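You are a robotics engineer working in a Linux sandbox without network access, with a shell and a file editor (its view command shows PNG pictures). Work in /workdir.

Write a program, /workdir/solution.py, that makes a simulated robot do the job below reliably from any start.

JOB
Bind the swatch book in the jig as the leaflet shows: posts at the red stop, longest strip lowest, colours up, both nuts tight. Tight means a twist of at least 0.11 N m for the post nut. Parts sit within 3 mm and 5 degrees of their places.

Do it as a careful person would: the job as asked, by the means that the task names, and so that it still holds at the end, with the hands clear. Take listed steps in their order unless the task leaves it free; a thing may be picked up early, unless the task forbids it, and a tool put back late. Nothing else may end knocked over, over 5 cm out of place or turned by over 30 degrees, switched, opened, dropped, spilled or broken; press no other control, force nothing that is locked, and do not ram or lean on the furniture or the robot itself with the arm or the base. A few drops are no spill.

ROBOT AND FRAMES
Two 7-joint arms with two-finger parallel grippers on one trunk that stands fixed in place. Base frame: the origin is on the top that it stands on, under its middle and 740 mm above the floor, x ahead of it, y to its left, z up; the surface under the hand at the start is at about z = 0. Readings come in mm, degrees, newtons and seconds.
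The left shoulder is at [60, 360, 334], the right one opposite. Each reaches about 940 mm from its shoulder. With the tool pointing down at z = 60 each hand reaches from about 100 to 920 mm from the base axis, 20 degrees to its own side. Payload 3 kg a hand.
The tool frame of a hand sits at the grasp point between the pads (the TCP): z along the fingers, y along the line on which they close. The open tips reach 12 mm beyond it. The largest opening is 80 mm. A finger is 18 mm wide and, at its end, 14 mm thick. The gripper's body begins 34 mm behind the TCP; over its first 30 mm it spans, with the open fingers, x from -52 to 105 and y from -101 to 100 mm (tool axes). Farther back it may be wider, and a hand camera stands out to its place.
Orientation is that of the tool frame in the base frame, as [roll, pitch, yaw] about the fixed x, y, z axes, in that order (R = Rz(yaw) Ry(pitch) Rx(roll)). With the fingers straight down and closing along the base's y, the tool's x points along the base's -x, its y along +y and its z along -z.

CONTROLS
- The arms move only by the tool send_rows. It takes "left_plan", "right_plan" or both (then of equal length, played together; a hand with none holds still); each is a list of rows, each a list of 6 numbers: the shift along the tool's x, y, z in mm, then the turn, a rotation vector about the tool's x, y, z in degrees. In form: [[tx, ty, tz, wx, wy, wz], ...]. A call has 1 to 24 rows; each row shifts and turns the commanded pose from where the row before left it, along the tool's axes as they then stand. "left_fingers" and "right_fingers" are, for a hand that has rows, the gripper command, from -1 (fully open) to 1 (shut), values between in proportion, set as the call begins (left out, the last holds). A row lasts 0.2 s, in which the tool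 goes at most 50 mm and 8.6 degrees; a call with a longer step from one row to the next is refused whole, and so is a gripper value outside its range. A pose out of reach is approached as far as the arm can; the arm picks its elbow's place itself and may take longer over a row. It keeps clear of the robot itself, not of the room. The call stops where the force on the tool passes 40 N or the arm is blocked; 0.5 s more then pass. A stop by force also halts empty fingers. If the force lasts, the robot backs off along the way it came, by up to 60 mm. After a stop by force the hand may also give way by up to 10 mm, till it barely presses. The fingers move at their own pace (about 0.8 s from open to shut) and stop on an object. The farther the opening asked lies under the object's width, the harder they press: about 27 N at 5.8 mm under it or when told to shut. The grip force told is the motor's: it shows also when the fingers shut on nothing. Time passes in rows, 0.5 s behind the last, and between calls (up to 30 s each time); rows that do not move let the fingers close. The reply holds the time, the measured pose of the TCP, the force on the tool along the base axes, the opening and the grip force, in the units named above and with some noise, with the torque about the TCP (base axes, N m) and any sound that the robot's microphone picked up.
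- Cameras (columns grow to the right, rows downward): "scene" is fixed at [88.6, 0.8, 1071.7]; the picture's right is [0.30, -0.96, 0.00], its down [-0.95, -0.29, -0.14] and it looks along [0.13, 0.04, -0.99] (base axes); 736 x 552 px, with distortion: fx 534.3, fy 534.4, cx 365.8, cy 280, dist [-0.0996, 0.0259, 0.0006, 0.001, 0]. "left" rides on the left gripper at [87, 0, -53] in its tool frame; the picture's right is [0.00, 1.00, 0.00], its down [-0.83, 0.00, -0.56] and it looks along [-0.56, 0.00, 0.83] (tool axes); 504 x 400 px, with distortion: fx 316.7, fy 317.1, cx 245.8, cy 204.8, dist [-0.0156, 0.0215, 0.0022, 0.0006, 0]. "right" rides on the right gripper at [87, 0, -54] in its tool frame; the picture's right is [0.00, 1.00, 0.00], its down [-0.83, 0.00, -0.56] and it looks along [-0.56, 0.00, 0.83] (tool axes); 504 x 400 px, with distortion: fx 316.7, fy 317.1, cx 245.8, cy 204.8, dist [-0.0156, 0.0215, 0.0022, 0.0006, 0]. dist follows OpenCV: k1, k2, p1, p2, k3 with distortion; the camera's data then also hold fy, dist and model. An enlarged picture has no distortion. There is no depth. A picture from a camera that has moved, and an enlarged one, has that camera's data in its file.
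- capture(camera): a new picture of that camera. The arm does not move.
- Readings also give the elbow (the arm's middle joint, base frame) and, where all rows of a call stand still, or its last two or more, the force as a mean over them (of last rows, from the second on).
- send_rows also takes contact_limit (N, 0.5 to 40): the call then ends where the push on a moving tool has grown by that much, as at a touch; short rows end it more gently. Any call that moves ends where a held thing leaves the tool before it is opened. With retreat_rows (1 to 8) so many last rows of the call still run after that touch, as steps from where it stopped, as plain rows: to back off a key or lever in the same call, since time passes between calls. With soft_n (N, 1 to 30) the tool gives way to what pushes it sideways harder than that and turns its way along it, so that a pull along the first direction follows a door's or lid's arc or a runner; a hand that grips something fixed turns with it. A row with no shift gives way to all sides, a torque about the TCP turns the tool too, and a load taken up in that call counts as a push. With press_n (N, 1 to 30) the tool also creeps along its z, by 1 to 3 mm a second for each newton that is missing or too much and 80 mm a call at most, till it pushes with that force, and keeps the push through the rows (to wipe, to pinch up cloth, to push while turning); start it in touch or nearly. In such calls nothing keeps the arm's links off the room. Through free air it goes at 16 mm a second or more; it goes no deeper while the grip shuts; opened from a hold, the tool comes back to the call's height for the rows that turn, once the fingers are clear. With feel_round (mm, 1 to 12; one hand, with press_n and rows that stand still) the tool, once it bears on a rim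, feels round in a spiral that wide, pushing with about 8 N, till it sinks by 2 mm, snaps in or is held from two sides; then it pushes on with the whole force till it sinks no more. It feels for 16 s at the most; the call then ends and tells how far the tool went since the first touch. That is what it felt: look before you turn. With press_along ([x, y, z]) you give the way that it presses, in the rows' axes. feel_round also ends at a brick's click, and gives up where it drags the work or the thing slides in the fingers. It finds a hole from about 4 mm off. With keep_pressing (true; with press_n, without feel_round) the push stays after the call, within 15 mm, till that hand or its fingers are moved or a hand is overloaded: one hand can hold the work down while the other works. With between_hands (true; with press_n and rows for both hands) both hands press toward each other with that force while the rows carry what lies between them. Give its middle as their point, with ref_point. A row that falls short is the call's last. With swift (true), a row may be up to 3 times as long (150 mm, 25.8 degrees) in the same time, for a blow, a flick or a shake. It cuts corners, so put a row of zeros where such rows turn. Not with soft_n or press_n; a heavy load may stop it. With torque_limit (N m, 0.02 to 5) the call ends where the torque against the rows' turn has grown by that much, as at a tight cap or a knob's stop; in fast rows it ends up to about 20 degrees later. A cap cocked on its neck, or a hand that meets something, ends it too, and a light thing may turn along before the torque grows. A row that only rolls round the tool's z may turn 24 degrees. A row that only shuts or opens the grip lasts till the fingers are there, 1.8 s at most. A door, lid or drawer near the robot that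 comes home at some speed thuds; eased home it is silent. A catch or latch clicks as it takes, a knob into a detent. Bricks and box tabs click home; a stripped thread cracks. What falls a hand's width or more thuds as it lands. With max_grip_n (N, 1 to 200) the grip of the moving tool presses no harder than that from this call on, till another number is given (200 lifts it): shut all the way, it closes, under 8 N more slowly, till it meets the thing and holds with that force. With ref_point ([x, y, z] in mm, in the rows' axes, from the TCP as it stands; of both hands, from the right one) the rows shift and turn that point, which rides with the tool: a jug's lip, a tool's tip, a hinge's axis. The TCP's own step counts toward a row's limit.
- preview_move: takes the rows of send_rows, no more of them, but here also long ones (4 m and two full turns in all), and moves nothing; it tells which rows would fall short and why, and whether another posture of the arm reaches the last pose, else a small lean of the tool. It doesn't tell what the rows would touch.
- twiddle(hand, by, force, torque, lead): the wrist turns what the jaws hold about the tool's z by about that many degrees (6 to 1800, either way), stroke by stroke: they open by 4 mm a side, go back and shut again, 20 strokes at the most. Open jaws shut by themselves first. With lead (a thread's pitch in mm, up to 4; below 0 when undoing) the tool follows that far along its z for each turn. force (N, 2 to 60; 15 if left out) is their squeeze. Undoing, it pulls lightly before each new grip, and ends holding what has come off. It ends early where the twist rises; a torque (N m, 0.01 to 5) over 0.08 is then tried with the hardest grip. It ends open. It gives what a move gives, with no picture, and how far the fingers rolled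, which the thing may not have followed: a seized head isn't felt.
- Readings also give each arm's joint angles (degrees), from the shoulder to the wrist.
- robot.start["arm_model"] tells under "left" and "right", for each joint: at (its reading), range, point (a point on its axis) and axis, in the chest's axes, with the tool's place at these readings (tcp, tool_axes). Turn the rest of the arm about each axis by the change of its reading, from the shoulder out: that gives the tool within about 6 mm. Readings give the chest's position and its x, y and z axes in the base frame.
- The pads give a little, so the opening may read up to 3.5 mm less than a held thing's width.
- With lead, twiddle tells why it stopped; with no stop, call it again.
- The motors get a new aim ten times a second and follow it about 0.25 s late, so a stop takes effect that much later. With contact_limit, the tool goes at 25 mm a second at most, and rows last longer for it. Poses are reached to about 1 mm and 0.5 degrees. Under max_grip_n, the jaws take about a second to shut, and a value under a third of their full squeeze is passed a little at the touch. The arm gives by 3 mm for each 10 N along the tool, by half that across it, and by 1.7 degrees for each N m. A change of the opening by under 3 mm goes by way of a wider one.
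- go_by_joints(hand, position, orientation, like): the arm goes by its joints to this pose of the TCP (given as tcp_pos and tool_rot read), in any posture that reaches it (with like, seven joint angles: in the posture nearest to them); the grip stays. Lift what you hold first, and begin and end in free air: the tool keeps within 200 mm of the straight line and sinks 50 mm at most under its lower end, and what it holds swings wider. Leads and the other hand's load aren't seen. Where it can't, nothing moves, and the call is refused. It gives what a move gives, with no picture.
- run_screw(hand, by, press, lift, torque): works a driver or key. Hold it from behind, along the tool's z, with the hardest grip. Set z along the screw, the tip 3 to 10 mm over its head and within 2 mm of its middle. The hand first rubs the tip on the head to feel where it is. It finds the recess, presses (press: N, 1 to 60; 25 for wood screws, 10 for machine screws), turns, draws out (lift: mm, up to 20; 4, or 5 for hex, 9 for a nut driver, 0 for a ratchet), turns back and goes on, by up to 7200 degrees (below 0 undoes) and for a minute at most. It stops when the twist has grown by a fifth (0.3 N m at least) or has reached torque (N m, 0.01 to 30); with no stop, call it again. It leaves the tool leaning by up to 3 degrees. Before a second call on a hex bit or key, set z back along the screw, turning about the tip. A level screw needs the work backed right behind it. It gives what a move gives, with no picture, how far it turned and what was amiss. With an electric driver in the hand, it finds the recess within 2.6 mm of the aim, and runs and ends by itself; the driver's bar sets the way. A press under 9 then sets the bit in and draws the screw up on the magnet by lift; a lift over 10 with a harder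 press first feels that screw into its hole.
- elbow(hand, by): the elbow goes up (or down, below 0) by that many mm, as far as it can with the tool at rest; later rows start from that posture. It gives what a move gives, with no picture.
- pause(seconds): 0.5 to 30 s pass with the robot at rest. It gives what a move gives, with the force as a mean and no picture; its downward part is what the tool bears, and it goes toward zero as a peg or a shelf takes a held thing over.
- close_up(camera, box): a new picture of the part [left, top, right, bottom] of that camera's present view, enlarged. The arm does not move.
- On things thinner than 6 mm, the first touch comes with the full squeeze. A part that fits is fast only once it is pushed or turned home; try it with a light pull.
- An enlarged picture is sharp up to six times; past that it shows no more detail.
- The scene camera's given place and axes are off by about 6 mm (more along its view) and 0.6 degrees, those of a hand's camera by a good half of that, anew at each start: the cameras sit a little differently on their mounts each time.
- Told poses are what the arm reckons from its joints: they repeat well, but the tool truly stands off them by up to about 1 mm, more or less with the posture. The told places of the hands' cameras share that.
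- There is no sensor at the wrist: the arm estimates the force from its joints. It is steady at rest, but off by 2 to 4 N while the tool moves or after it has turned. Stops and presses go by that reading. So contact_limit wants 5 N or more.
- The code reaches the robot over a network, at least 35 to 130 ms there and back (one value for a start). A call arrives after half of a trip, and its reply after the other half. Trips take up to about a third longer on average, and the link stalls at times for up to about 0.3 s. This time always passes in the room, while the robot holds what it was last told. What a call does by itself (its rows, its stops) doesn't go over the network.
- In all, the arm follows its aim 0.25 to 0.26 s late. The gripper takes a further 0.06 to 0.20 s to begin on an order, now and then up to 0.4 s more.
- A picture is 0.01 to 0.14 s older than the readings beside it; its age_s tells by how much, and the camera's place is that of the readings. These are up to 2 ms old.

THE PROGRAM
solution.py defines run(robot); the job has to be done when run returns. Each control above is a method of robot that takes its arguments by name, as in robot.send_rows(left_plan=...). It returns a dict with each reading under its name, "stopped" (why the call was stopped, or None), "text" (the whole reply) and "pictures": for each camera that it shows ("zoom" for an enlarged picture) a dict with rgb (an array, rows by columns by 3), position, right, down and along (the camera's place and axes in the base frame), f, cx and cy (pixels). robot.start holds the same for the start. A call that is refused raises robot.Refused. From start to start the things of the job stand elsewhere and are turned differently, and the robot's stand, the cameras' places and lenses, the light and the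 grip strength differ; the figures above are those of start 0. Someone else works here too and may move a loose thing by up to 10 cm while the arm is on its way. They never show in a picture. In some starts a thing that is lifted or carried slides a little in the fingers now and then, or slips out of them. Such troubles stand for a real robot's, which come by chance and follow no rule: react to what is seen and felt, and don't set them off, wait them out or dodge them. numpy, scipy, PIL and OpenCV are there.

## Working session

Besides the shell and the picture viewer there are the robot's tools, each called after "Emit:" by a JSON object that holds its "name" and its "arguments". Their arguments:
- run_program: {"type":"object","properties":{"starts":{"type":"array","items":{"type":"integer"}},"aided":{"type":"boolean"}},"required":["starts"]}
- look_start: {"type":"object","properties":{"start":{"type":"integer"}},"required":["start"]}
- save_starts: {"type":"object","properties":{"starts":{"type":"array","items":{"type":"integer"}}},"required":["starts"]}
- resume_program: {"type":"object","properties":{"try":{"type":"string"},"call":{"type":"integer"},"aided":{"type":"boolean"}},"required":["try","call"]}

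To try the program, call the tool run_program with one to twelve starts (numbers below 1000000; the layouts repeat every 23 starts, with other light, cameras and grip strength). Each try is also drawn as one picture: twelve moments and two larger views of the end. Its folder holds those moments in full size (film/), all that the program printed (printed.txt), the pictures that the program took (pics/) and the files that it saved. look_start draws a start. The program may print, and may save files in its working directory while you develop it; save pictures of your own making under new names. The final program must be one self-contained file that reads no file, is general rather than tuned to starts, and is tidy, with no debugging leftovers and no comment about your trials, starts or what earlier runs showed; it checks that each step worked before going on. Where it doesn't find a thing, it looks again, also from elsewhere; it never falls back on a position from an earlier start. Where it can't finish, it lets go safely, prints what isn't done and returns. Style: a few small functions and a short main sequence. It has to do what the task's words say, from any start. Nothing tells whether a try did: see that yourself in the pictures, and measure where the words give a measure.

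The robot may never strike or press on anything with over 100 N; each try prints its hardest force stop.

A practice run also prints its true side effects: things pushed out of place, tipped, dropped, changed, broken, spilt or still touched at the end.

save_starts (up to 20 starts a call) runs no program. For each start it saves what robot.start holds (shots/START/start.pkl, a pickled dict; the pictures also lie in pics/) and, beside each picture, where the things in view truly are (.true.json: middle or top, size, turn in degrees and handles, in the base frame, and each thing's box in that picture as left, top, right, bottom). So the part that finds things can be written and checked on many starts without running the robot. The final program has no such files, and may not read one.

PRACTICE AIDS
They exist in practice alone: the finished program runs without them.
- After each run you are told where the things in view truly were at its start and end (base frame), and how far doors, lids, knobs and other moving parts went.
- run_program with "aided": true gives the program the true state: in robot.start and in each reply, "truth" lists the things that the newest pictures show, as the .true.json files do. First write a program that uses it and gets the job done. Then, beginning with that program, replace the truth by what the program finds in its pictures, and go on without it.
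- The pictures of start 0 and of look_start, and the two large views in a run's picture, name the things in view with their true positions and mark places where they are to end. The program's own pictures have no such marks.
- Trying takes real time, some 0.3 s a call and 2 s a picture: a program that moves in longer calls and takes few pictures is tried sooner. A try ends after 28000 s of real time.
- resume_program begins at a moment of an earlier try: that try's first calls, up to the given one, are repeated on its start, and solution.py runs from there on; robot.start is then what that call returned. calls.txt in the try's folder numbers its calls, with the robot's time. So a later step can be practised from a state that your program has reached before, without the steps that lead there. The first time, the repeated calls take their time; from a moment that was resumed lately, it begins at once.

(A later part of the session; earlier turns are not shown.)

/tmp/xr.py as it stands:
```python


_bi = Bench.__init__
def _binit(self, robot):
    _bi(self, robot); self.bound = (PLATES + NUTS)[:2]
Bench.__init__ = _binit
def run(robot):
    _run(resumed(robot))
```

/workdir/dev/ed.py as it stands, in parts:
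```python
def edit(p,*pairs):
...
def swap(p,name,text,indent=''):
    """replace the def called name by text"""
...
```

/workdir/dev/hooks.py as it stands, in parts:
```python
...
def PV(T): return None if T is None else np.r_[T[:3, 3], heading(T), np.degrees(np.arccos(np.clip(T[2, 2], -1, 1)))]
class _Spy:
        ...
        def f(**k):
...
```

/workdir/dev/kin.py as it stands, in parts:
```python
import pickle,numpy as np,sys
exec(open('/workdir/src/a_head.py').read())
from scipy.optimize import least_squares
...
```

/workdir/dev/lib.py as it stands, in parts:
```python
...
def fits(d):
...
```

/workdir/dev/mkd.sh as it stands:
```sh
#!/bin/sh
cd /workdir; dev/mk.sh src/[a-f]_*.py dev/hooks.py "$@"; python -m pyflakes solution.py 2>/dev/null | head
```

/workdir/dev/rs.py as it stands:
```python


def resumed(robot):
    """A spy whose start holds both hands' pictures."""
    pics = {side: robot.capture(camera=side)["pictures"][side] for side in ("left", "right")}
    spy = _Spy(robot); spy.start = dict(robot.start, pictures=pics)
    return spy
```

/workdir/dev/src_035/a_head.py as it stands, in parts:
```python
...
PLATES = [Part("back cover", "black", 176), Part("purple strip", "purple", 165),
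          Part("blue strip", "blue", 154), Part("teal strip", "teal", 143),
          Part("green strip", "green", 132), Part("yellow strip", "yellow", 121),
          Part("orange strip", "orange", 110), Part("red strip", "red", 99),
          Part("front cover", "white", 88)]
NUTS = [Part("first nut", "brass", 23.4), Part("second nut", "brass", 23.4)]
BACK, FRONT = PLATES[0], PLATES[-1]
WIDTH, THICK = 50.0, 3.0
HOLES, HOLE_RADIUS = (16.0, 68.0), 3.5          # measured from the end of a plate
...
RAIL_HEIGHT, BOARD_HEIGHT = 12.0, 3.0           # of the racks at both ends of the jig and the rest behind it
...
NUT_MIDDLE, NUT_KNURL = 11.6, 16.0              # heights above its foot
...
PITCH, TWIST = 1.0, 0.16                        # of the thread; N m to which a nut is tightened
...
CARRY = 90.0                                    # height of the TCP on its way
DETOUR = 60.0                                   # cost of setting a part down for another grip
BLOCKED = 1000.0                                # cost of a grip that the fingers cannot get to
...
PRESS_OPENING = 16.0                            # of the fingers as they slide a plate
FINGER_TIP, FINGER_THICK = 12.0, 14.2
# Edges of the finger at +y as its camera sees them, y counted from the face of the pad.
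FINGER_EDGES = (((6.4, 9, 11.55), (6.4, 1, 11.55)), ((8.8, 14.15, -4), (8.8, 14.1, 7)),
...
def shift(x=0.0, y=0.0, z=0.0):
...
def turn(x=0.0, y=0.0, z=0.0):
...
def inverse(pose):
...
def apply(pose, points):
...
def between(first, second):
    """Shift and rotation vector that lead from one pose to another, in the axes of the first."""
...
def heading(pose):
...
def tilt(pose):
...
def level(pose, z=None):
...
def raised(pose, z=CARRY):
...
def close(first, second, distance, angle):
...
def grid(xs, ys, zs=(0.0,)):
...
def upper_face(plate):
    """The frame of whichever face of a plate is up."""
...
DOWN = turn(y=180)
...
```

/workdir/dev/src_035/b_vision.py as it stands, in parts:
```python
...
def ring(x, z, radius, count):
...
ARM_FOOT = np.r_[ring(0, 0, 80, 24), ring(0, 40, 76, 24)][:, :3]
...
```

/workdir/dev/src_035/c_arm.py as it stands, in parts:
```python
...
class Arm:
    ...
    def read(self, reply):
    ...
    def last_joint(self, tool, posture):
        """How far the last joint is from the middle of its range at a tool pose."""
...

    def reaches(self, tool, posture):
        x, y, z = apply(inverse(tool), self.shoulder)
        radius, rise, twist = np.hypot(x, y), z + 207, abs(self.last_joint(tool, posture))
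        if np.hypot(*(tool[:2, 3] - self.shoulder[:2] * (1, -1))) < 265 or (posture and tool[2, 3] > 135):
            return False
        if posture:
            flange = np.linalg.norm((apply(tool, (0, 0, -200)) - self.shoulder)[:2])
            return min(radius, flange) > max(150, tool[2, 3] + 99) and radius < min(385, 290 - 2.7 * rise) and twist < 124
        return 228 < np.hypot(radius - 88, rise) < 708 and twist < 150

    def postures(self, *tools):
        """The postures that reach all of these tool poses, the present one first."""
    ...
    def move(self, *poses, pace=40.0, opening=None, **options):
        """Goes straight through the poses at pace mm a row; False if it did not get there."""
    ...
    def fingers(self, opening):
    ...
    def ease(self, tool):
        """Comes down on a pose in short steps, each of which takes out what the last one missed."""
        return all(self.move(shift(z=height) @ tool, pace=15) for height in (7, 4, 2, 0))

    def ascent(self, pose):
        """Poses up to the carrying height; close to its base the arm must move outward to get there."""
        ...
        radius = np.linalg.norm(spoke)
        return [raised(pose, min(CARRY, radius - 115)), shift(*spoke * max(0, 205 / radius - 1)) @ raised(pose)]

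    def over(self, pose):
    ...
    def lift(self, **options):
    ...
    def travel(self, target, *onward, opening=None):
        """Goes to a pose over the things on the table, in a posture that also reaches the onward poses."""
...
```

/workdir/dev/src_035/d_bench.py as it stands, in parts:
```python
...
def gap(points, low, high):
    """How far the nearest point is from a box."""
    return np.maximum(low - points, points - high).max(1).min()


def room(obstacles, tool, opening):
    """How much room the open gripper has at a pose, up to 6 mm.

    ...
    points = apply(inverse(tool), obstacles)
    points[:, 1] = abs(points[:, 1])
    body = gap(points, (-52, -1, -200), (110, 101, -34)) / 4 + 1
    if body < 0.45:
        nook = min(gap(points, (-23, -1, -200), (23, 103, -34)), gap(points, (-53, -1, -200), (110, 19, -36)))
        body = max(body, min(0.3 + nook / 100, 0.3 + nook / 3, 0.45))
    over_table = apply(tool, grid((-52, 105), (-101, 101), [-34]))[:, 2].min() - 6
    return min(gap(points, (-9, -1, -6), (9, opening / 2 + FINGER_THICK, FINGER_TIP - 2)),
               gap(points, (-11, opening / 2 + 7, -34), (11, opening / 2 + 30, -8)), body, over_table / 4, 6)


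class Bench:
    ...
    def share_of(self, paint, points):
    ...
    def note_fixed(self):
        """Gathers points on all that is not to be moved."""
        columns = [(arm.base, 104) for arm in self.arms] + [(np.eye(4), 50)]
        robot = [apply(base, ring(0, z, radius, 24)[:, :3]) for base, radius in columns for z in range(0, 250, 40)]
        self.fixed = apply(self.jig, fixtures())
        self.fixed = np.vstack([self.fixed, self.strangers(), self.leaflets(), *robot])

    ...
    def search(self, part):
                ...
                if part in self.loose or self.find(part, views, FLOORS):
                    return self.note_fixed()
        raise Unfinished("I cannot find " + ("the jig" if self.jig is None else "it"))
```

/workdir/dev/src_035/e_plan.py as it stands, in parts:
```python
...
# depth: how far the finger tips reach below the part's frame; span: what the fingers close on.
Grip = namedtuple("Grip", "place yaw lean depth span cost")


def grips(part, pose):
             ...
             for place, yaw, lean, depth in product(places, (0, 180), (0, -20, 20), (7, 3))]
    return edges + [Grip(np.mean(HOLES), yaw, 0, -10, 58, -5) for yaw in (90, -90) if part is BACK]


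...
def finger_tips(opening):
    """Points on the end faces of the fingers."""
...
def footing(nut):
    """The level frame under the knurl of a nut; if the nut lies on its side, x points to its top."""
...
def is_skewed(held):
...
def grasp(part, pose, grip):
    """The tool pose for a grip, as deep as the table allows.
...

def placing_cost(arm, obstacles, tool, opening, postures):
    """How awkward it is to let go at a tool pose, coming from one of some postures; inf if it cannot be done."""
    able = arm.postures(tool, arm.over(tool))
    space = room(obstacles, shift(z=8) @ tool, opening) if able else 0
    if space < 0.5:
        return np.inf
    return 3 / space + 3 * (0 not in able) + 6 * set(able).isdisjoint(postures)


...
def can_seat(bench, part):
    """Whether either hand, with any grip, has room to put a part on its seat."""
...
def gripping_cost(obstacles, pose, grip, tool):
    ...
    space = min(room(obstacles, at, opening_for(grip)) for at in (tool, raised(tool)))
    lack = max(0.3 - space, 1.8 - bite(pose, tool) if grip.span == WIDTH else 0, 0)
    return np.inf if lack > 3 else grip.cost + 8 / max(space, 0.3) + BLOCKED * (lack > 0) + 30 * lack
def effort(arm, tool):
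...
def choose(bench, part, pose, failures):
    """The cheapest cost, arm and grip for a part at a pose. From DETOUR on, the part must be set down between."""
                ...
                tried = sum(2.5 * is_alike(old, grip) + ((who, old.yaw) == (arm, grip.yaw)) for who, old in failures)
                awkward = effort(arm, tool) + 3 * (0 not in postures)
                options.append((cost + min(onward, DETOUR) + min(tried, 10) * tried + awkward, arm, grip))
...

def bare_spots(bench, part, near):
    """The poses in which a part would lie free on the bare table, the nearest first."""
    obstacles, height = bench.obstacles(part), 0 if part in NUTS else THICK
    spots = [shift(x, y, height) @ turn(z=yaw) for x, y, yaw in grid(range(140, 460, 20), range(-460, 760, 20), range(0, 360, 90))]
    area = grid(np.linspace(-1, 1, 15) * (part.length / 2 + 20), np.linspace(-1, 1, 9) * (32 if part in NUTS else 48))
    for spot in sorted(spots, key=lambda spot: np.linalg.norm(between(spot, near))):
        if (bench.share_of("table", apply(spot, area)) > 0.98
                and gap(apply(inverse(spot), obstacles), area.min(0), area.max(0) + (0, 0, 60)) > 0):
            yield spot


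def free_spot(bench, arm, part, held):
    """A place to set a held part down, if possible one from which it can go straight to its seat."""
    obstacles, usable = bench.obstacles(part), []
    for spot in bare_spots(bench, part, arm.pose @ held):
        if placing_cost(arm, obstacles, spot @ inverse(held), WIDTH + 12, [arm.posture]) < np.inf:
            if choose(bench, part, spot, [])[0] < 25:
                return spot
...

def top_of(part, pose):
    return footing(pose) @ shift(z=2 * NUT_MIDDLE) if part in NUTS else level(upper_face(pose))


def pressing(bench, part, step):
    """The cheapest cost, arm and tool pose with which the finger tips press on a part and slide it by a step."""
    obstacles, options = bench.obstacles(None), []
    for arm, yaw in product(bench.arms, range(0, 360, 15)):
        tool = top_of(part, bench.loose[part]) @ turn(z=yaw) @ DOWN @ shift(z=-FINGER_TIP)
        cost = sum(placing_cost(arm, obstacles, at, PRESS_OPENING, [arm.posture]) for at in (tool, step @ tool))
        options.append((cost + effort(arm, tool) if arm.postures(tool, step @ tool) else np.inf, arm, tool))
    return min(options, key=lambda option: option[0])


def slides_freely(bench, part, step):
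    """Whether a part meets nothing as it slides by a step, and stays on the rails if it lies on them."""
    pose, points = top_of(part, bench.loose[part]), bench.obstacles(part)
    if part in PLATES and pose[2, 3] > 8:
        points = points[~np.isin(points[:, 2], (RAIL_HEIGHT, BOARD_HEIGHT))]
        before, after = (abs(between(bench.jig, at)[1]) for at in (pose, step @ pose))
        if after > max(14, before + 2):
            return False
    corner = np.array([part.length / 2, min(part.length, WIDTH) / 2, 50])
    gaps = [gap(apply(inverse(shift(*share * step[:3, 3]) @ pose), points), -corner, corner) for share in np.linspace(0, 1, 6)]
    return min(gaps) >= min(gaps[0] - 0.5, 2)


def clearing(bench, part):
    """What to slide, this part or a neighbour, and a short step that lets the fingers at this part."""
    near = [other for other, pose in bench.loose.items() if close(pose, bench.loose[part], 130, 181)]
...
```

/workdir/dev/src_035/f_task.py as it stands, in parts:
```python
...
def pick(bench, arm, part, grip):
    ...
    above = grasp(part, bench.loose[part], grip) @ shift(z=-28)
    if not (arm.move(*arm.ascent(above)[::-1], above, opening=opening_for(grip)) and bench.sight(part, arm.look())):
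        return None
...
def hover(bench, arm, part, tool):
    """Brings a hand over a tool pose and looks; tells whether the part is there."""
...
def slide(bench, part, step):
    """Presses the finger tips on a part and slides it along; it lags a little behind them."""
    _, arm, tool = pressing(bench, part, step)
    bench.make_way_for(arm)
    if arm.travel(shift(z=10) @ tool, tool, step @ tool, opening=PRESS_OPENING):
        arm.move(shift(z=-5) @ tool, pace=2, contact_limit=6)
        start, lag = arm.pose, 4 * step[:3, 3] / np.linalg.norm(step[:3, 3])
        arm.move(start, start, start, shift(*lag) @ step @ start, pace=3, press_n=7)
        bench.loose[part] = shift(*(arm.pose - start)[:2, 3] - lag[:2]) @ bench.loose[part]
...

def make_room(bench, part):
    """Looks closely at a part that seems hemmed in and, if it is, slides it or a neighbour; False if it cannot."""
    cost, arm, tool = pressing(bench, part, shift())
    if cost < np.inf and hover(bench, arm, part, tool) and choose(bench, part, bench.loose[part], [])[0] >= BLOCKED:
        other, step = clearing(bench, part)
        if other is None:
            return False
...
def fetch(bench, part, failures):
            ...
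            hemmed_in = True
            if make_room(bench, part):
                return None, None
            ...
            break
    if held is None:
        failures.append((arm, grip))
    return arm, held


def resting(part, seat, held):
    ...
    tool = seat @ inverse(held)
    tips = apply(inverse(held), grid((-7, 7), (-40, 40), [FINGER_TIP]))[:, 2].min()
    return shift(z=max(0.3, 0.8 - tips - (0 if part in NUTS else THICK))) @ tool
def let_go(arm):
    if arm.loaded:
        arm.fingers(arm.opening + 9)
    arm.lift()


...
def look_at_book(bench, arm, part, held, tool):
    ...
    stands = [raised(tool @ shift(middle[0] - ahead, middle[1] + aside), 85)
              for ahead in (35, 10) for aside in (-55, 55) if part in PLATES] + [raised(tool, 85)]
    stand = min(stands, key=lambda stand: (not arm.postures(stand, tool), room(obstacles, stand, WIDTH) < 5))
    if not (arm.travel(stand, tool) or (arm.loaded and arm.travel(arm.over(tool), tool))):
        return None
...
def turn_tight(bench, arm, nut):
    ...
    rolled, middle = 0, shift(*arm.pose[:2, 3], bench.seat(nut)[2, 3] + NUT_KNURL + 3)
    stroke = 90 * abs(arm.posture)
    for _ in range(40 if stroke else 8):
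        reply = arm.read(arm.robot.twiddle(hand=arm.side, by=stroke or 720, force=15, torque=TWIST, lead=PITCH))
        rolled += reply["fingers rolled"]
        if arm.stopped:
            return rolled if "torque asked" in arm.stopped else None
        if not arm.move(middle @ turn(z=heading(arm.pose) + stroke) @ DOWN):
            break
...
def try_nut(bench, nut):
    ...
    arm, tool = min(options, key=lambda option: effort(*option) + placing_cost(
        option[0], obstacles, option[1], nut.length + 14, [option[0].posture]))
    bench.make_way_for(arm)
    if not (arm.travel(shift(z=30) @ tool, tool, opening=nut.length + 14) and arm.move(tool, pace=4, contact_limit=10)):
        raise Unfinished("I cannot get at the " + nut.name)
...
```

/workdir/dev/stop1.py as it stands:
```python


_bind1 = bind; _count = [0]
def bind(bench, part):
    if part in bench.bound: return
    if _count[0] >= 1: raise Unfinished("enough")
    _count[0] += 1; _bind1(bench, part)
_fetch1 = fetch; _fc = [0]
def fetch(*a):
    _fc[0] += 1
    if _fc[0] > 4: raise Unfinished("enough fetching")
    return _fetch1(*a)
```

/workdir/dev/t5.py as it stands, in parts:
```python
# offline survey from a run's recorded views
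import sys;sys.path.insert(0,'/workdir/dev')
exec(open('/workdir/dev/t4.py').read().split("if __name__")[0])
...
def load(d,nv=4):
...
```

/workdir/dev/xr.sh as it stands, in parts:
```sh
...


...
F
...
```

```bash
cd /workdir; cat > /tmp/e1.py <<'E'
import sys;sys.path.insert(0,'/workdir/dev');from ed import *
edit('src/a_head.py',
'FINGER_TIP, FINGER_THICK = 12.0, 14.2\n',
'''NUT_OPENING = 46.0                              # as they come to a nut on its post, or leave it
FINGER_TIP, FINGER_THICK = 12.0, 14.2
HAND = ((0, 75, -60), (0, -75, -60), (85, 0, -60), (-28, 0, -60))           # its ends, its camera, its back
COLUMN_RADIUS = 129.0                           # how far those points keep from the axis of the arm's base
''')
edit('src/c_arm.py',
'''    def reaches(self, tool, posture):''',
'''    def column_gap(self, tool):
        return np.linalg.norm((apply(tool, HAND) - self.shoulder)[:, :2], axis=1).min() - COLUMN_RADIUS

    def leeway(self, way):
        """How far, up to a quarter turn, the hand can roll one way (1 or -1) before it meets the arm's column."""
        return 15 * int(np.cumprod([self.column_gap(self.pose @ turn(z=way * roll)) > 0 for roll in range(15, 91, 15)]).sum())

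    def reaches(self, tool, posture):''',
'''< 265 or (posture and tool[2, 3] > 135):
            return False
''','''< 265 or self.column_gap(tool) < 0:
            return False
''',
'''            return min(radius, flange) > max(150, tool[2, 3] + 99) and radius < min(385, 290 - 2.7 * rise) and twist < 124
        return 228 < np.hypot''',
'''            return (min(radius, flange) > max(150, tool[2, 3] + 96) and radius < min(385, 290 - 2.7 * rise)
                    and tool[2, 3] < 135 and twist < 124)
        return (188 if 30 < tilt(tool) < 50 else 228) < np.hypot''',
'min(CARRY, radius - 115)','min(CARRY, radius - 98)',
'''        return all(self.move(shift(z=height) @ tool, pace=15) for height in (7, 4, 2, 0))''',
'''        return all(self.move(shift(z=height) @ tool, pace=15) or (height > 2 and not self.stopped) for height in (7, 4, 2, 0))''')
edit('src/d_bench.py',
'[:, 2].min() - 6\n','[:, 2].min() - 3\n',
'''        columns = [(arm.base, 104) for arm in self.arms] + [(np.eye(4), 50)]
        robot = [apply(base, ring(0, z, radius, 24)[:, :3]) for base, radius in columns for z in range(0, 250, 40)]
''','''        robot = [apply(arm.base, ARM_FOOT) for arm in self.arms] + [ring(0, z, 50, 24)[:, :3] for z in range(0, 250, 40)]
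''',
'''                    return self.note_fixed()
''','''                    self.note_fixed()
                    return
''')
edit('src/e_plan.py',
'''    return edges + [Grip(np.mean(HOLES), yaw, 0, -10, 58, -5) for yaw in (90, -90) if part is BACK]
''','''    posts = [Grip(np.mean(HOLES), yaw, 0, -10, 58, -5) for yaw in (90, -90)]
    return edges + (posts if part is BACK else [END_GRIP])
''',
'''"place yaw lean depth span cost")
''','''"place yaw lean depth span cost")
END_GRIP = Grip(11, 0, 40, 6, WIDTH, 18)        # keeps the hand beyond the end of a jig that stands close to an arm
''',
'''def placing_cost(''','''def awkwardness(arm, tool, postures):
    return 3 * (0 not in postures) + 40 / (4 + max(0.0, arm.column_gap(tool)))


def placing_cost(''',
'3 / space + 3 * (0 not in able) +','3 / space + awkwardness(arm, tool, able) +',
'awkward = effort(arm, tool) + 3 * (0 not in postures)','awkward = effort(arm, tool) + awkwardness(arm, tool, postures)',
'''    lack = max(0.3 - space, 1.8 - bite''','''    lack = max(0.3 - space, (7 if grip is END_GRIP else 1.8) - bite''')
swap('src/e_plan.py','bare_spots','''
def bare_spots(bench, part, near):
    """The poses in which a part would lie free on the bare table, or a plate across a rack; the nearest first."""
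    obstacles, height = bench.obstacles(part), 0 if part in NUTS else THICK
    spots = [shift(x, y, height) @ turn(z=yaw) for x, y, yaw in grid(range(140, 460, 20), range(-460, 760, 20), range(0, 360, 90))]
    spots += [bench.jig @ shift(side * x, 0, RAIL_HEIGHT + THICK) @ turn(z=yaw) @ shift(5)
              for x, side, yaw in grid(range(160, 371, 10), (-1, 1), (-90, 90)) if part in PLATES[1:]]
    area = grid(np.linspace(-1, 1, 15) * (part.length / 2 + 20), np.linspace(-1, 1, 9) * (32 if part in NUTS else 46))
    for spot in sorted(spots, key=lambda spot: np.linalg.norm(between(spot, near))):
        on_rack = spot[2, 3] > RAIL_HEIGHT
        if on_rack or bench.share_of("table", apply(spot, area)) > 0.98:
            points = apply(inverse(level(spot, 0)), off_racks(obstacles) if on_rack else obstacles)
            if gap(points, area.min(0) - (0, 0, 20), area.max(0) + (0, 0, 60)) > 0:
                yield spot
''')
edit('src/e_plan.py','''def bare_spots(''','''def off_racks(obstacles):
    return obstacles[~np.isin(obstacles[:, 2], (RAIL_HEIGHT, BOARD_HEIGHT))]


def bare_spots(''',
'[0] < 25:','[0] < min(25 + len(usable), DETOUR):')
swap('src/e_plan.py','top_of','''
def top_of(part, pose):
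    return footing(pose) @ shift(z=2 * NUT_MIDDLE) if part in NUTS else upper_face(pose)
''')
swap('src/e_plan.py','pressing','''
def pressing(bench, part, step):
    """The cheapest cost, arm and tool pose with which the finger tips press on a part and slide it by a step.

    They press on its middle or, where that is out of reach, lean in over a corner.
    """
    obstacles, top, options = bench.obstacles(None), top_of(part, bench.loose[part]), []
    corners = [corner * (part.length / 2 - inset, 16, -20) for inset in (24, 12) for corner in grid((-1, 1), (-1, 1), [1])]
    for x, y, lean in [(0, 0, 0)] + corners * (part in PLATES):
        for arm, yaw in product(bench.arms, range(0, 360, 15)):
            tool = level(top @ shift(x, y)) @ turn(z=yaw) @ DOWN @ turn(y=lean) @ shift(0.4 * lean, 0, -FINGER_TIP)
            if arm.postures(tool, step @ tool):
                cost = sum(placing_cost(arm, obstacles, at, PRESS_OPENING, [arm.posture]) for at in (tool, step @ tool))
                options.append((cost + effort(arm, tool) + 40 * abs(top[:, 2] @ tool[:, 1]), arm, tool))
        best = min(options, key=lambda option: option[0], default=(np.inf, None, None))
        if best[0] < np.inf:
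            break
    return best
''')
swap('src/e_plan.py','slides_freely','''
def slides_freely(bench, part, step):
    """Whether a part meets nothing as it slides by a step, and stays on the rails if it lies on them."""
    top, points = top_of(part, bench.loose[part]), bench.obstacles(part)
    if part in PLATES and top[2, 3] > 8 and not is_skewed(inverse(top)):
        points = off_racks(points)
        before, after = (abs(between(bench.jig, at)[1]) for at in (top, step @ top))
        if after > max(14, before + 2):
            return False
    corner, gaps = np.array([part.length / 2, min(part.length, WIDTH) / 2 * top[2, 2], 50]), []
    for pose in (shift(*share * step[:3, 3]) @ top for share in np.linspace(0, 1, 6)):
        in_way = apply(inverse(pose), points)[:, 2] > (-THICK if is_skewed(inverse(top)) else -50)
        gaps.append(gap(apply(inverse(level(pose)), points[in_way]), -corner, corner))
    return min(gaps) >= min(gaps[0] - 0.5, -3 if is_skewed(inverse(top)) else 2)
''')
swap('src/e_plan.py','clearing','''
def clearing(bench, part, limit):
    """What to slide, this part or a neighbour, and a short step that brings the cost of gripping it under a limit.

    Where no step is seen to help, a long one of the part itself is still worth a try.
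    """
    near = [other for other, pose in bench.loose.items() if close(pose, bench.loose[part], 130, 181)]
    options = [(limit, None, None)]
    for distance in (10, 20, 40, 80, 120):
        for other, angle in product(near, range(0, 360, 45)):
            before = bench.loose[other]
            rolled = other in PLATES and is_skewed(inverse(before))
            step = shift(*apply(turn(z=angle + heading(before if rolled else bench.jig)), (distance, 0, 0)))
            cost = pressing(bench, other, step)[0] if slides_freely(bench, other, step) else np.inf
            if cost < np.inf:
                bench.loose[other] = step @ before
                blind = BLOCKED + 130 + abs(distance - 50) if other == part else np.inf
                options.append((cost + distance / 8 + min(choose(bench, part, bench.loose[part], [])[0], blind), other, step))
                bench.loose[other] = before
        cost, other, step = min(options, key=lambda option: option[0])
        if cost < 40:
            break
    return other, step
''')
edit('src/f_task.py',
'if arm.travel(shift(z=10) @ tool, tool, step @ tool','if arm.travel(shift(z=18) @ tool, tool, step @ tool',
'pace=3, press_n=7)','pace=3, press_n=7, press_along=(-start[2, :3]).tolist())',
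'def make_room(bench, part):','def make_room(bench, part, failures):',
'''    if cost < np.inf and hover(bench, arm, part, tool) and choose(bench, part, bench.loose[part], [])[0] >= BLOCKED:
        other, step = clearing(bench, part)
''','''    if cost < np.inf and hover(bench, arm, part, tool) and choose(bench, part, bench.loose[part], [])[0] >= BLOCKED:
        other, step = clearing(bench, part, choose(bench, part, bench.loose[part], failures)[0])
''',
'if make_room(bench, part):','if make_room(bench, part, failures):',
'grid((-7, 7), (-40, 40), [FINGER_TIP])','grid((-9, 9), (-40, 40), [FINGER_TIP])',
'''    if arm.loaded:
        arm.fingers(arm.opening + 9)
    arm.lift()
''','''    arm.fingers(np.clip(arm.opening + 9, NUT_OPENING, 80))
    arm.lift()
''',
'''if part in PLATES] + [raised(tool, 85)]
''','''if part in PLATES]
    stands += [raised(tool, 85), arm.over(tool @ shift(y=55))]
''',
'''    stroke = 90 * abs(arm.posture)
    for _ in range(40 if stroke else 8):
        reply = arm.read(arm.robot.twiddle(hand=arm.side, by=stroke or 720, force=15, torque=TWIST, lead=PITCH))
''','''    short = abs(arm.posture)
    for _ in range(60 if short else 8):
        stroke = max(6, arm.leeway(1)) if short else 720
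        reply = arm.read(arm.robot.twiddle(hand=arm.side, by=stroke, force=15, torque=TWIST, lead=PITCH))
''',
'heading(arm.pose) + stroke)','heading(arm.pose) + short * arm.leeway(-1))',
'option[1], nut.length + 14, [option[0].posture]))','option[1], NUT_OPENING, [option[0].posture]))',
'''    if not (arm.travel(shift(z=30) @ tool, tool, opening=nut.length + 14) and arm.move(tool, pace=4, contact_limit=10)):''',
'''    if not (arm.travel(arm.over(tool), tool, opening=NUT_OPENING) and arm.move(arm.ascent(tool)[0], tool, pace=4, contact_limit=10)):''')
E
python /tmp/e1.py; dev/mkd.sh; cat > dev/t23.py <<'E'
exec(open('/workdir/dev/t5.py').read().split("if __name__=='__main__':\n  for")[0])
b,_=load('035_start21',5);red=PLATES[7]
for p in PLATES[:7]:b.loose.pop(p,None);b.bound.append(p)
b.loose[red]=[f[3] for f in fits('/workdir/runs/035_start21') if f[0]==326][0]
print(PV(b.loose[red]),choose(b,red,b.loose[red],[]))
for dist in (10,20,40,80):
  print(dist,[a for a in range(0,360,45) if slides_freely(b,red,shift(*apply(turn(z=a+106),(dist,0,0))))])
t=time.time();o,s=clearing(b,red,np.inf);print(o,PV(s),time.time()-t,choose(b,red,s@b.loose[red],[]),PV(pressing(b,red,s)[2]))
b,_=load('035_start32',5)
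for p in PLATES+NUTS:
    if p is FRONT:
        b.loose[p]=shift(83,243,3)@turn(z=-173)
        c,a,tool=pressing(b,p,shift());print('press',c,PV(tool))
        t=time.time();o,s=clearing(b,p,np.inf);print(o,PV(s),time.time()-t,PV(pressing(b,p,s)[2]));b.loose[p]=s@b.loose[p]
    c,a,g=choose(b,p,b.loose[p],[]);print(p.name,can_seat(b,p),round(c,1),a.side,tuple(g[:4]))
    if c>60:
        a.pose=grasp(p,b.loose[p],g);t=time.time();s=free_spot(b,a,p,inverse(a.pose)@b.loose[p]);c,a,g=choose(b,p,s,[]);print('    spot',PV(s),round(c,1),a.side,tuple(g[:4]),round(time.time()-t,1))
    del b.loose[p];b.bound.append(p)
E
python dev/t23.py
```

```text
Still running in the background as job /tmp/bash_jobs.1000/d28c71910bbf (pid 9372).
```

```bash
cd /workdir; kill -- -$(cat /tmp/bash_jobs.1000/d28c71910bbf/pid); cat /tmp/bash_jobs.1000/d28c71910bbf/std*; timeout 150 python -u dev/t23.py
```

```text
[324.2 465.3  14.8 106.2  31.3] (inf, None, None)
10 [0, 180]
20 [0, 180]
40 [0, 180]
80 []
Part(name='red strip', paint='red', length=99) [-11.2  38.4   0.   -0.    0. ] 3.9134089946746826 (np.float64(1121.2133183835335), <__main__.Arm object at 0x7fe093bf3cb0>, Grip(place=np.float64(33.5), yaw=0, lean=20, depth=7, span=50.0, cost=np.float64(11.35))) [324.2 465.3  26.8  16.2   0. ]
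back cover True 8.7 left (np.float64(42.0), 90, 0, -10)
purple strip False 65.5 left (np.float64(66.5), 0, 0, 7)
```

```bash
cd /workdir; cat > dev/t24.py <<'E'
exec(open('/workdir/dev/t5.py').read().split("if __name__=='__main__':\n  for")[0])
b,_=load('035_start32',5);L=b.arms[0]
del b.loose[BACK];b.bound.append(BACK)
for p in (PLATES[1],FRONT):
    seat=b.seat(p);tool=grasp(p,seat,END_GRIP);ob=b.obstacles(p)
    print(PV(tool),L.column_gap(tool),L.postures(tool),L.postures(L.over(tool)),L.last_joint(tool,0),room(ob,shift(z=8)@tool,58))
    pts=apply(inverse(shift(z=8)@tool),ob);pts[:,1]=abs(pts[:,1])
    print(gap(pts,(-52,-1,-200),(110,101,-34)),gap(pts,(-9,-1,-6),(9,29+14,10)))
t=time.time();choose(b,PLATES[1],b.loose[PLATES[1]],[]);print(time.time()-t,len(ob))
import cProfile;cProfile.run('choose(b,PLATES[1],b.loose[PLATES[1]],[])','/tmp/p');import pstats;pstats.Stats('/tmp/p').sort_stats('cumtime').print_stats(12)
E
timeout 200 python dev/t24.py | cut -c1-150
```

```text
[219.7 429.9  26.6  90.   40. ] 8.734530557896448 [0, 0] [0, 0] 77.42665361351993 -1.0
11.661199106448123 -1.0
[219.7 429.9  47.6  90.   40. ] 8.734530557896448 [0, 0] [0, 0] 78.87452644196571 -1.0
26.166175822955495 -1.0
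1.0521206855773926 5698
Wed Dec 23 12:12:11 2026    /tmp/p

         482423 function calls (481551 primitive calls) in 1.410 seconds

   Ordered by: cumulative time
   List reduced from 154 to 12 due to restriction <12>

   ncalls  tottime  percall  cumtime  percall filename:lineno(function)
        1    0.000    0.000    1.410    1.410 {built-in method builtins.exec}
        1    0.000    0.000    1.410    1.410 <string>:1(<module>)
        1    0.006    0.006    1.410    1.410 /workdir/src/e_plan.py:119(choose)
6070/5198    0.004    0.000    0.767    0.000 {built-in method builtins.min}
      205    0.002    0.000    0.740    0.004 /workdir/src/e_plan.py:102(gripping_cost)
      615    0.001    0.000    0.694    0.001 /workdir/src/e_plan.py:104(<genexpr>)
      410    0.010    0.000    0.692    0.002 /workdir/src/d_bench.py:26(room)
     1524    0.158    0.000    0.567    0.000 /workdir/src/d_bench.py:21(gap)
    12806    0.431    0.000    0.431    0.000 {method 'reduce' of 'numpy.ufunc' objects}
     1963    0.003    0.000    0.399    0.000 {method 'max' of 'numpy.ndarray' objects}
      578    0.006    0.000    0.363    0.001 /workdir/src/c_arm.py:88(postures)
```

```bash
cd /workdir; cat > /tmp/e1.py <<'E'
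import sys;sys.path.insert(0,'/workdir/dev');from ed import *
edit('src/d_bench.py','.max(1).min()\n','.max(1).min(initial=99)\n',
'def room(obstacles, tool, opening):\n    """How much room the open gripper has at a pose, up to 6 mm.',
'def room(obstacles, tool, opening, shut=0):\n    """How much room the gripper has at a pose, up to 6 mm, as its fingers go between two openings.',
'''    points[:, 1] = abs(points[:, 1])
''','''    points[:, 1] = abs(points[:, 1])
    points = points[(abs(points[:, 0] - 30) < 102) & (points[:, 1] < 122)]
''','gap(points, (-9, -1, -6)','gap(points, (-9, shut / 2 - 1, -6)')
edit('src/e_plan.py','room(obstacles, shift(z=8) @ tool, opening) if','room(obstacles, shift(z=8) @ tool, opening, opening - 16) if',
'np.linalg.norm(between(spot, near))','np.linalg.norm(between(spot, near) / (1, 1, 1, 3, 3, 3))')
E
python /tmp/e1.py; dev/mkd.sh; timeout 400 python -u dev/t23.py | cut -c1-200
```

```text
[324.2 465.3  14.8 106.2  31.3] (inf, None, None)
10 [0, 180]
20 [0, 180]
40 [0, 180]
80 []
Part(name='red strip', paint='red', length=99) [-11.2  38.4   0.   -0.    0. ] 2.2277894020080566 (np.float64(1121.2133183835335), <__main__.Arm object at 0x7fa2e1d43cb0>, Grip(place=np.float64(33.5),
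back cover True 8.7 left (np.float64(42.0), 90, 0, -10)
purple strip True 65.5 left (np.float64(66.5), 0, 0, 7)
    spot [320. -20.   3. -90.   0.] 62.8 left (np.float64(66.5), 0, 0, 7) 70.0
blue strip True 64.1 left (np.float64(69.0), 0, 0, 7)
    spot [224.7 719.   15.    0.    0. ] 30.7 left (11, 0, 40, 6) 72.1
teal strip True 41.2 left (11, 0, 40, 6)
green strip True 31.1 left (11, 0, 40, 6)
yellow strip True 65.2 right (np.float64(60.5), 180, 0, 7)
    spot [ 214.7  129.    15.  -180.     0. ] 62.1 right (np.float64(60.5), 180, 0, 7) 36.5
orange strip True 63.7 right (np.float64(55.0), 180, 0, 7)
    spot [224.7  79.   15.    0.    0. ] 44.9 left (11, 0, 40, 6) 6.6
red strip True 76.1 left (np.float64(49.5), 0, 0, 3)
    spot [224.7 519.   15.    0.    0. ] 27.8 left (11, 0, 40, 6) 1.5
press inf [105.3 232.9  17.   82.   20. ]Traceback (most recent call last):
  File "/workdir/dev/t23.py", line 14, in <module>
    t=time.time();o,s=clearing(b,p,np.inf);print(o,PV(s),time.time()-t,PV(pressing(b,p,s)[2]));b.loose[p]=s@b.loose[p]
                                                                          ~~~~~~~~^^^^^^^
  File "/workdir/src/e_plan.py", line 210, in pressing
    if arm.postures(tool, step @ tool):
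                          ~~~~~^~~~~~
ValueError: matmul: Input operand 0 does not have enough dimensions (has 0, gufunc core with signature (n?,k),(k,m?)->(n?,m?) requires 1)
```

```bash
cd /workdir; cat > /tmp/e1.py <<'E'
import sys;sys.path.insert(0,'/workdir/dev');from ed import *
edit('src/e_plan.py','range(160, 371, 10)','range(160, 381, 10)')
edit('src/f_task.py','''    if held is None:
        failures.append((arm, grip))
''','''    if held is None:
        failures.append((arm, grip))
    elif cost >= DETOUR:
        failures[:] = [(arm, grip)]
''')
E
python /tmp/e1.py; cat > dev/t24.py <<'E'
exec(open('/workdir/dev/t5.py').read().split("if __name__=='__main__':\n  for")[0])
b,_=load('035_start32',5);L=b.arms[0]
for p in PLATES[:8]:b.loose.pop(p,None);b.bound.append(p)
b.loose[FRONT]=shift(83,243,3)@turn(z=-173);ob=b.obstacles(None)
c,a,tool=pressing(b,FRONT,shift())
print(PV(tool),L.column_gap(tool),L.postures(tool),L.postures(L.over(tool)),apply(inverse(L.over(tool)),L.shoulder),L.last_joint(tool,0),room(ob,shift(z=8)@tool,16))
print(apply(tool,finger_tips(16))[:,2].min(),apply(tool,grid((-9,9),[0],[12])))
E
timeout 200 python dev/t24.py | cut -c1-250
```

```text
[105.3 232.9  17.   82.   20. ] 0.5988582649376326 [1, -1] [] [-254.1   95.1 -167.3] -150.81754097842122 1.5917248833895146
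3.3420201433256693 [[107.  245.4   8.8]
 [104.7 228.6   2.7]]
```

```bash
cd /workdir; cat > /tmp/e1.py <<'E'
import sys;sys.path.insert(0,'/workdir/dev');from ed import *
swap('src/e_plan.py','pressing','''
def pressing(bench, part, step):
    """The cheapest cost, arm, tool pose and opening with which the finger tips press on a part and slide it by a step.

    Both press on its middle or, where that is out of reach, one reaches out to a corner.
    """
    obstacles, top, best = bench.obstacles(None), top_of(part, bench.loose[part]), (np.inf, None, None, None)
    corners = grid((-1, 1), (-1, 1), (-1, 1)) * (part.length / 2 - 18, 14, 40 + FINGER_THICK / 2)
    for x, y, finger in [(0, 0, 0)] + list(corners) * (part in PLATES):
        opening = 80 if finger else PRESS_OPENING
        for arm, yaw in product(bench.arms, range(0, 360, 15)):
            tool = level(top @ shift(x, y)) @ turn(z=yaw) @ DOWN @ shift(0, finger, -FINGER_TIP)
            if arm.postures(tool, step @ tool):
                cost = effort(arm, tool) + 40 * abs(top[:, 2] @ tool[:, 1])
                cost += sum(placing_cost(arm, obstacles, at, opening, [arm.posture]) for at in (tool, step @ tool))
                best = min(best, (cost, arm, tool, opening), key=lambda option: option[0])
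        if best[0] < np.inf:
            break
    return best
''')
edit('src/f_task.py','_, arm, tool = pressing(','_, arm, tool, opening = pressing(','opening=PRESS_OPENING','opening=opening',
', press_along=(-start[2, :3]).tolist())',')','cost, arm, tool = pressing(','cost, arm, tool, _ = pressing(')
E
python /tmp/e1.py; dev/mkd.sh; timeout 500 python -u dev/t23.py | cut -c1-200 | tail -n +7
```

```text
back cover True 8.7 left (np.float64(42.0), 90, 0, -10)
purple strip True 65.5 left (np.float64(66.5), 0, 0, 7)
    spot [ 214.7  -31.    15.  -180.     0. ] 63.2 left (np.float64(82.5), 0, 0, 7) 61.0
blue strip True 64.1 left (np.float64(69.0), 0, 0, 7)
    spot [224.7 -31.   15.    0.    0. ] 29.6 left (11, 0, 40, 6) 45.8
teal strip True 41.2 left (11, 0, 40, 6)
green strip True 31.1 left (11, 0, 40, 6)
yellow strip True 65.2 right (np.float64(60.5), 180, 0, 7)
    spot [224.7 -31.   15.    0.    0. ] 29.7 left (11, 0, 40, 6) 4.4
orange strip True 63.7 right (np.float64(55.0), 180, 0, 7)
    spot [224.7  79.   15.    0.    0. ] 44.9 left (11, 0, 40, 6) 7.9
red strip True 76.1 left (np.float64(49.5), 0, 0, 3)
    spot [224.7 519.   15.    0.    0. ] 27.8 left (11, 0, 40, 6) 2.2Traceback (most recent call last):
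  File "/workdir/dev/t23.py", line 13, in <module>
    c,a,tool=pressing(b,p,shift());print('press',c,PV(tool))
    ^^^^^^^^
ValueError: too many values to unpack (expected 3)
```

```bash
cd /workdir; sed -i 's/c,a,tool=pressing/c,a,tool,_=pressing/; s/    if c>60:/    if c>60 and p is FRONT:/' dev/t23.py;  timeout 500 python -u dev/t23.py | cut -c1-200 | tail -n 7; dev/xr.sh 7 dev/stop1.py
```

```text
blue strip True 63.7 left (np.float64(69.0), 180, 0, 7)
teal strip True 43.3 left (11, 0, 40, 6)
green strip True 33.5 left (11, 0, 40, 6)
yellow strip True 65.2 right (np.float64(60.5), 180, 0, 7)
orange strip True 64.7 left (np.float64(55.0), 180, 0, 7)
red strip True 76.9 left (np.float64(49.5), 180, 0, 3)
press inf NoneTraceback (most recent call last):
  File "/workdir/dev/t23.py", line 14, in <module>
    t=time.time();o,s=clearing(b,p,np.inf);print(o,PV(s),time.time()-t,PV(pressing(b,p,s)[2]));b.loose[p]=s@b.loose[p]
                                                                          ~~~~~~~~^^^^^^^
  File "/workdir/src/e_plan.py", line 211, in pressing
    if arm.postures(tool, step @ tool):
                          ~~~~~^~~~~~
ValueError: matmul: Input operand 0 does not have enough dimensions (has 0, gufunc core with signature (n?,k),(k,m?)->(n?,m?) requires 1)
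```

Emit:
{"name": "resume_program", "arguments": {"try": "035_start21", "call": 330}}

```text
start 21: the program ran to its end; ended at 672 s after 58 calls; force stops 0; side effects: none; picture: runs/039_start21/film.png
truly, at the start (base frame, mm): back cover middle [392.0, 454.0, 31.0], turned -115.0 degrees; colour strip middle [355.0, 32.0, 9.0], turned 0.0 degrees; colour strip middle [200.0, 792.0, 9.0], turned 1.0 degrees; colour strip middle [242.0, 628.0, 13.0], turned 0.0 degrees; colour strip middle [270.0, 700.0, 14.0], turned 0.0 degrees; colour strip middle [270.0, 175.0, 14.0], turned 0.0 degrees; colour strip middle [270.0, 100.0, 14.0], turned 0.0 degrees; colour strip middle [187.0, 525.0, 2.0], turned 31.0 degrees; front cover middle [270.0, 250.0, 14.0], turned 0.0 degrees; post nut middle [361.0, 239.0, 12.0], turned 14.0 degrees; post nut middle [445.0, 134.0, 12.0], turned 13.0 degrees; green ink can middle [635.0, 70.0, 46.0], turned -87.0 degrees; orange ink can middle [645.0, -65.0, 46.0], turned -80.0 degrees; thumb nut middle [400.0, -190.0, 13.0], turned 180.0 degrees; keeper bar middle [335.0, -110.0, 15.0], turned 0.0 degrees
truly, at the end (base frame, mm): back cover middle [269.0, 401.0, 35.0], turned -90.0 degrees; colour strip middle [269.0, 406.0, 22.0], turned -90.0 degrees; colour strip middle [270.0, 411.0, 25.0], turned -89.0 degrees; colour strip middle [269.0, 417.0, 28.0], turned -90.0 degrees; colour strip middle [269.0, 423.0, 31.0], turned -90.0 degrees; colour strip middle [269.0, 428.0, 34.0], turned -90.0 degrees; colour strip middle [269.0, 434.0, 37.0], turned -90.0 degrees; colour strip middle [318.0, 505.0, 12.0], turned -80.0 degrees; front cover middle [270.0, 250.0, 14.0], turned 0.0 degrees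; post nut middle [361.0, 239.0, 12.0], turned 14.0 degrees; post nut middle [445.0, 134.0, 12.0], turned 13.0 degrees; rubber wheel middle [403.0, -591.0, 22.0], turned -90.0 degrees; brush wheel middle [403.0, -511.0, 22.0], turned -90.0 degrees
Stopped at: red strip (enough fetching). Not done: red strip, front cover, first nut, second nut, tightening the nuts.
```

```bash
cd /workdir; dev/lg.sh 039_start21 14 200 170 "ease<|swing|find_part" | head -90
```

```text
14 glide<change_posture l [284.9 629.2 134.2] [-179.9 -0.2 -116.9] w 80.0 q [-73 -10 26 165 11 24 6] 
17 glide<travel l [322.6 460.6 90.1] [-179.8 -0.2 -163.7] w 80.0 q [-78 26 70 152 126 -30 -124] 
20 FIT sight red strip view 20 [325.04 465.16 14.8 106.17 31.83] q 0.95 moved [2.85 -3.54 1.53 1.64 -0.03 -0.07]
20 >> choose red strip -> (inf None None)
20 >> choose red strip -> (inf None None)
20 >> clearing red strip -> (red strip [-11.14 38.42 0. -0. 0. ])
21 glide<travel l [324.9 464.4 45.6] [-179.6 -0.2 -163.7] w 16.3 q [-44 22 32 147 140 -18 -139] 
22 slide<make_room l [325.4 465.7 31.0] [-179.7 -0.2 -163.8] w 16.3 q [-39 24 27 147 137 -15 -135] {cl6} ["stopped in row 10 (left hand): LIMIT; "] STOP
23 slide<make_room l [314.8 506.8 30.8] [179.8 -0.1 -163.8] w 15.7 q [-48 25 29 146 133 -17 -140] {'press_n': 7} 
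24 lift<slide l [313.0 508.0 87.8] [179.8 -0.2 -163.7] w 16.3 q [-68 19 47 146 145 -25 -154] 
24 >> slide red strip -> None
24 >> make_room red strip -> True
24 >> choose red strip -> (1109.0 left1 (33.5 0 20 3 50.0 15.3))
25 glide<travel l [315.1 502.7 90.2] [-179.7 -0.1 -163.8] w 79.7 q [-69 19 49 146 146 -25 -155] 
26 FIT sight red strip view 26 [316.5 503.63 13.37 103.24 27.8 ] q 0.96 moved [0.91 -2.36 -1.44 -4.02 -1.29 -2.56]
26 >> choose red strip -> (78.1 left1 (33.5 0 20 7 50.0 11.3))
26 >> make_room red strip -> True
26 >> choose red strip -> (78.1 left1 (33.5 0 20 7 50.0 11.3))
27 glide<change_posture l [222.2 550.6 124.9] [179.9 0.5 -118.9] w 79.7 q [-114 7 70 153 164 -25 -148] 
31 glide<travel l [312.7 516.4 90.7] [176.6 -20.4 -75.3] w 79.7 q [-43 -3 7 165 34 33 37] 
32 FIT sight red strip view 32 [316.45 503.69 13.46 103.42 27.33] q 1.00 moved [0.07 -0.48 -0.96 -0.47 -0.13 0.16]
32 >> choose red strip -> (77.6 left0 (33.5 0 20 7 50.0 11.3))
33 pick<fetch l [312.9 528.0 41.1] [176.9 -20.0 -75.6] w 55.7 q [-43 10 7 162 42 25 28] 
34 FIT sight red strip view 34 [316.69 503.88 13.8 103.51 27.4 ] q 0.97 moved [0.13 -0.43 -0.25 0.07 0.07 0.08]
39 pick<fetch l [313.3 517.9 17.0] [176.8 -19.9 -75.5] w 55.4 q [-43 16 10 160 48 21 24] {cl8} ["stopped in row 6 (left hand): LIMIT; "] STOP
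40 fingers<pick l [312.2 518.6 24.8] [178.1 -19.9 -76.1] w 29.8 q [-44 14 10 161 49 21 22] 
41 fingers<pick l [311.8 518.9 24.3] [178.0 -20.0 -76.3] w 56.0 q [-44 14 10 161 49 21 22] 
42 pick<fetch l [313.2 525.6 34.1] [175.8 -20.2 -74.6] w 56.0 q [-42 12 7 161 42 24 29] 
42 >> pick left0 red strip -> None
42 >> choose red strip -> (90.1 left0 (33.5 0 20 7 50.0 11.3))
43 glide<travel l [312.8 518.0 89.9] [176.4 -19.9 -75.2] w 80.0 q [-41 -2 5 165 33 33 38] 
44 FIT sight red strip view 44 [318.45 504.33 13.27 99.94 26.32] q 0.99 moved [0.03 -2.07 -0.05 -1.07 -1.62 -3.19]
44 >> choose red strip -> (106.5 left0 (41.5 180 -20 3 50.0 14.6))
45 glide<travel l [335.4 522.3 90.5] [-177.6 16.6 116.1] w 80.0 q [-29 -2 -4 165 39 26 -133] 
46 glide<travel l [317.6 511.2 90.1] [-177.1 20.0 101.1] w 80.0 q [-30 -2 -5 165 33 32 -144] 
47 FIT sight red strip view 47 [318.12 504.31 12.95 99.94 26.39] q 0.97 moved [0.04 -0.11 -0.97 0.07 -0.28 0. ]
47 FIT fit_part view 47 [358.82 241.64 -0.41 -0. 0.01] q 0.88 moved [0.29 4.88 -0.51 0. -0. -0. ]
47 FIT fit_part view 47 [440.74 138.28 -0.65 -0. 0.01] q 0.88 moved [-1.52 4.92 -0.59 0.01 -0.01 -0. ]
47 >> choose red strip -> (103.5 left0 (41.5 180 -20 3 50.0 14.6))
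48 pick<fetch l [316.7 521.1 40.9] [-176.6 20.2 100.7] w 56.0 q [-34 10 0 161 42 26 -154] 
49 FIT sight red strip view 49 [318.33 504.09 13.28 100.02 26.31] q 0.90 moved [-0.26 -0.43 -0.49 -0.08 -0.08 0.07]
49 FIT fit_part view 49 [359.19 240.55 -0.67 0. 0.01] q 0.87 moved [0.37 -1.08 -0.26 0.01 -0.01 0. ]
49 FIT fit_part view 49 [441.41 137.25 -0.64 0. 0. ] q 0.79 moved [0.66 -1.03 0.01 -0. -0. 0. ]
54 pick<fetch l [317.6 515.0 23.2] [-176.5 19.5 101.3] w 55.7 q [-34 14 2 160 46 23 -156] {cl8} ["stopped in row 4 (left hand): LIMIT; "] STOP
55 pick<fetch l [315.7 520.4 40.9] [-177.2 19.8 101.2] w 56.0 q [-34 10 1 162 43 25 -154] 
55 >> pick left0 red strip -> None
56 glide<travel l [241.4 672.9 299.8] [180.0 0.1 -120.2] w 56.0 q [-79 -33 19 154 12 58 -10] 
```

```bash
cd /workdir; python dev/ov.py runs/039_start21 2 1 26 32 34 49
```

```text
(no output)
```

View /tmp/a.png

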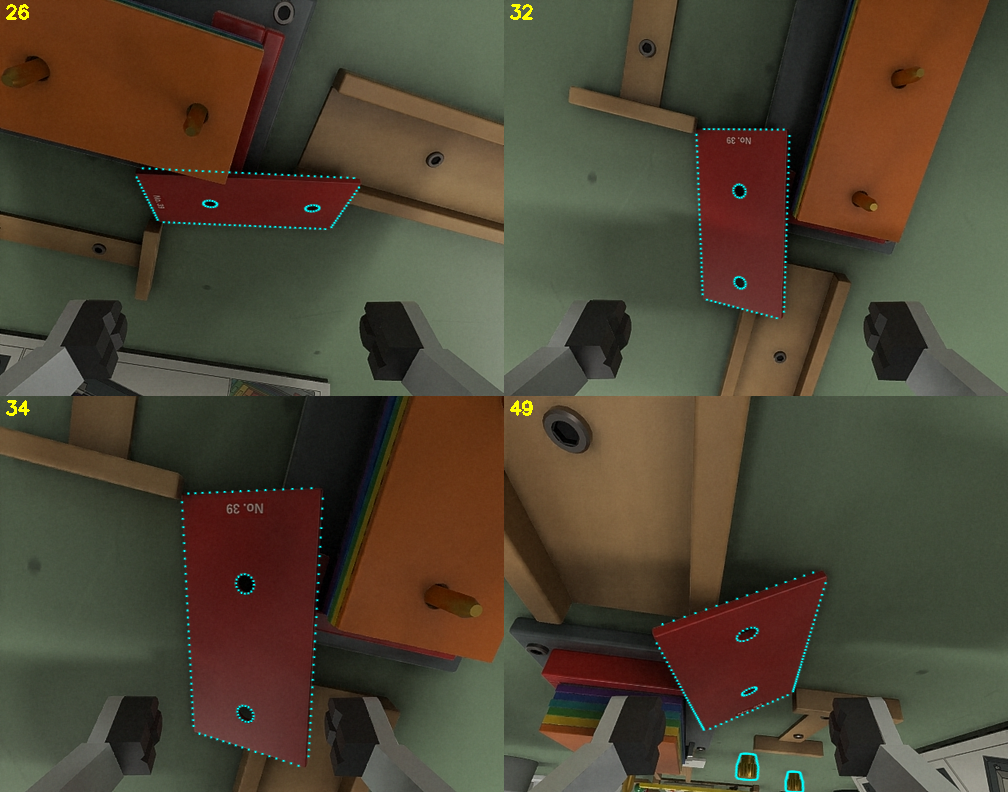

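```bash
cd /workdir; grep -h -B12 ">> lay_flat\|>> pick" runs/03[345]_*/log.txt runs/02[2-9]_*/log.txt runs/03[0-2]_*/log.txt 2>/dev/null | awk '/FIT sight/{s=$0} /fingers<pick/{match($0,/ w [0-9.]+/);w=w substr($0,RSTART,RLENGTH)} />> lay_flat/{lf=$NF} />> pick/{n=split(s,a,/[][]/);m=split(a[4],b," ");if(b[5]>9&&b[5]<170)print b[3],b[4],b[5],w,"flat:" lf,($NF=="None"?"None":"ok");w="";lf=""}' | sort -k3 -n | awk '{printf "%s | ",$0}' | cut -c1-3500
```

```text
10.48 -53.43 9.33  w 22.8 flat: ok | 10.48 -53.43 9.33  w 23.2 flat: ok | 10.48 -53.43 9.33  w 49.0 flat: ok | 10.5 173.72 9.58  w 49.1 flat: ok | 13.74 31.66 10.28  w 49.0 flat: ok | 12.85 138.13 11.49  w 23.0 flat: ok | 12.85 138.13 11.49  w 23.0 flat: ok | 12.85 138.13 11.49  w 49.0 flat: ok | 14.17 -8.56 14.61  w 49.1 flat: ok | 12.11 171.22 15.44  w 49.1 flat: ok | 11.25 -36.59 15.45  w 57.0 flat: ok | 14.78 177.58 15.72  w 49.1 flat: ok | 12.9 -171.58 16.54  w 49.0 flat: ok | 12.98 -173.62 18.12  w 47.7 flat:True None | 11.34 -36.7 18.69  w 47.9 flat: ok | 11.11 166.89 20.08  w 47.5 flat:True None | 10.09 166.83 20.14  w 47.2 flat: ok | 12.85 176.75 20.19  w 47.5 flat: ok | 14.04 -176.69 22.49  w 22.1 w 56.0 flat: None | 12.27 179.81 23.43  flat: None | 12.27 179.81 23.43  w 46.7 flat:True None | 
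```

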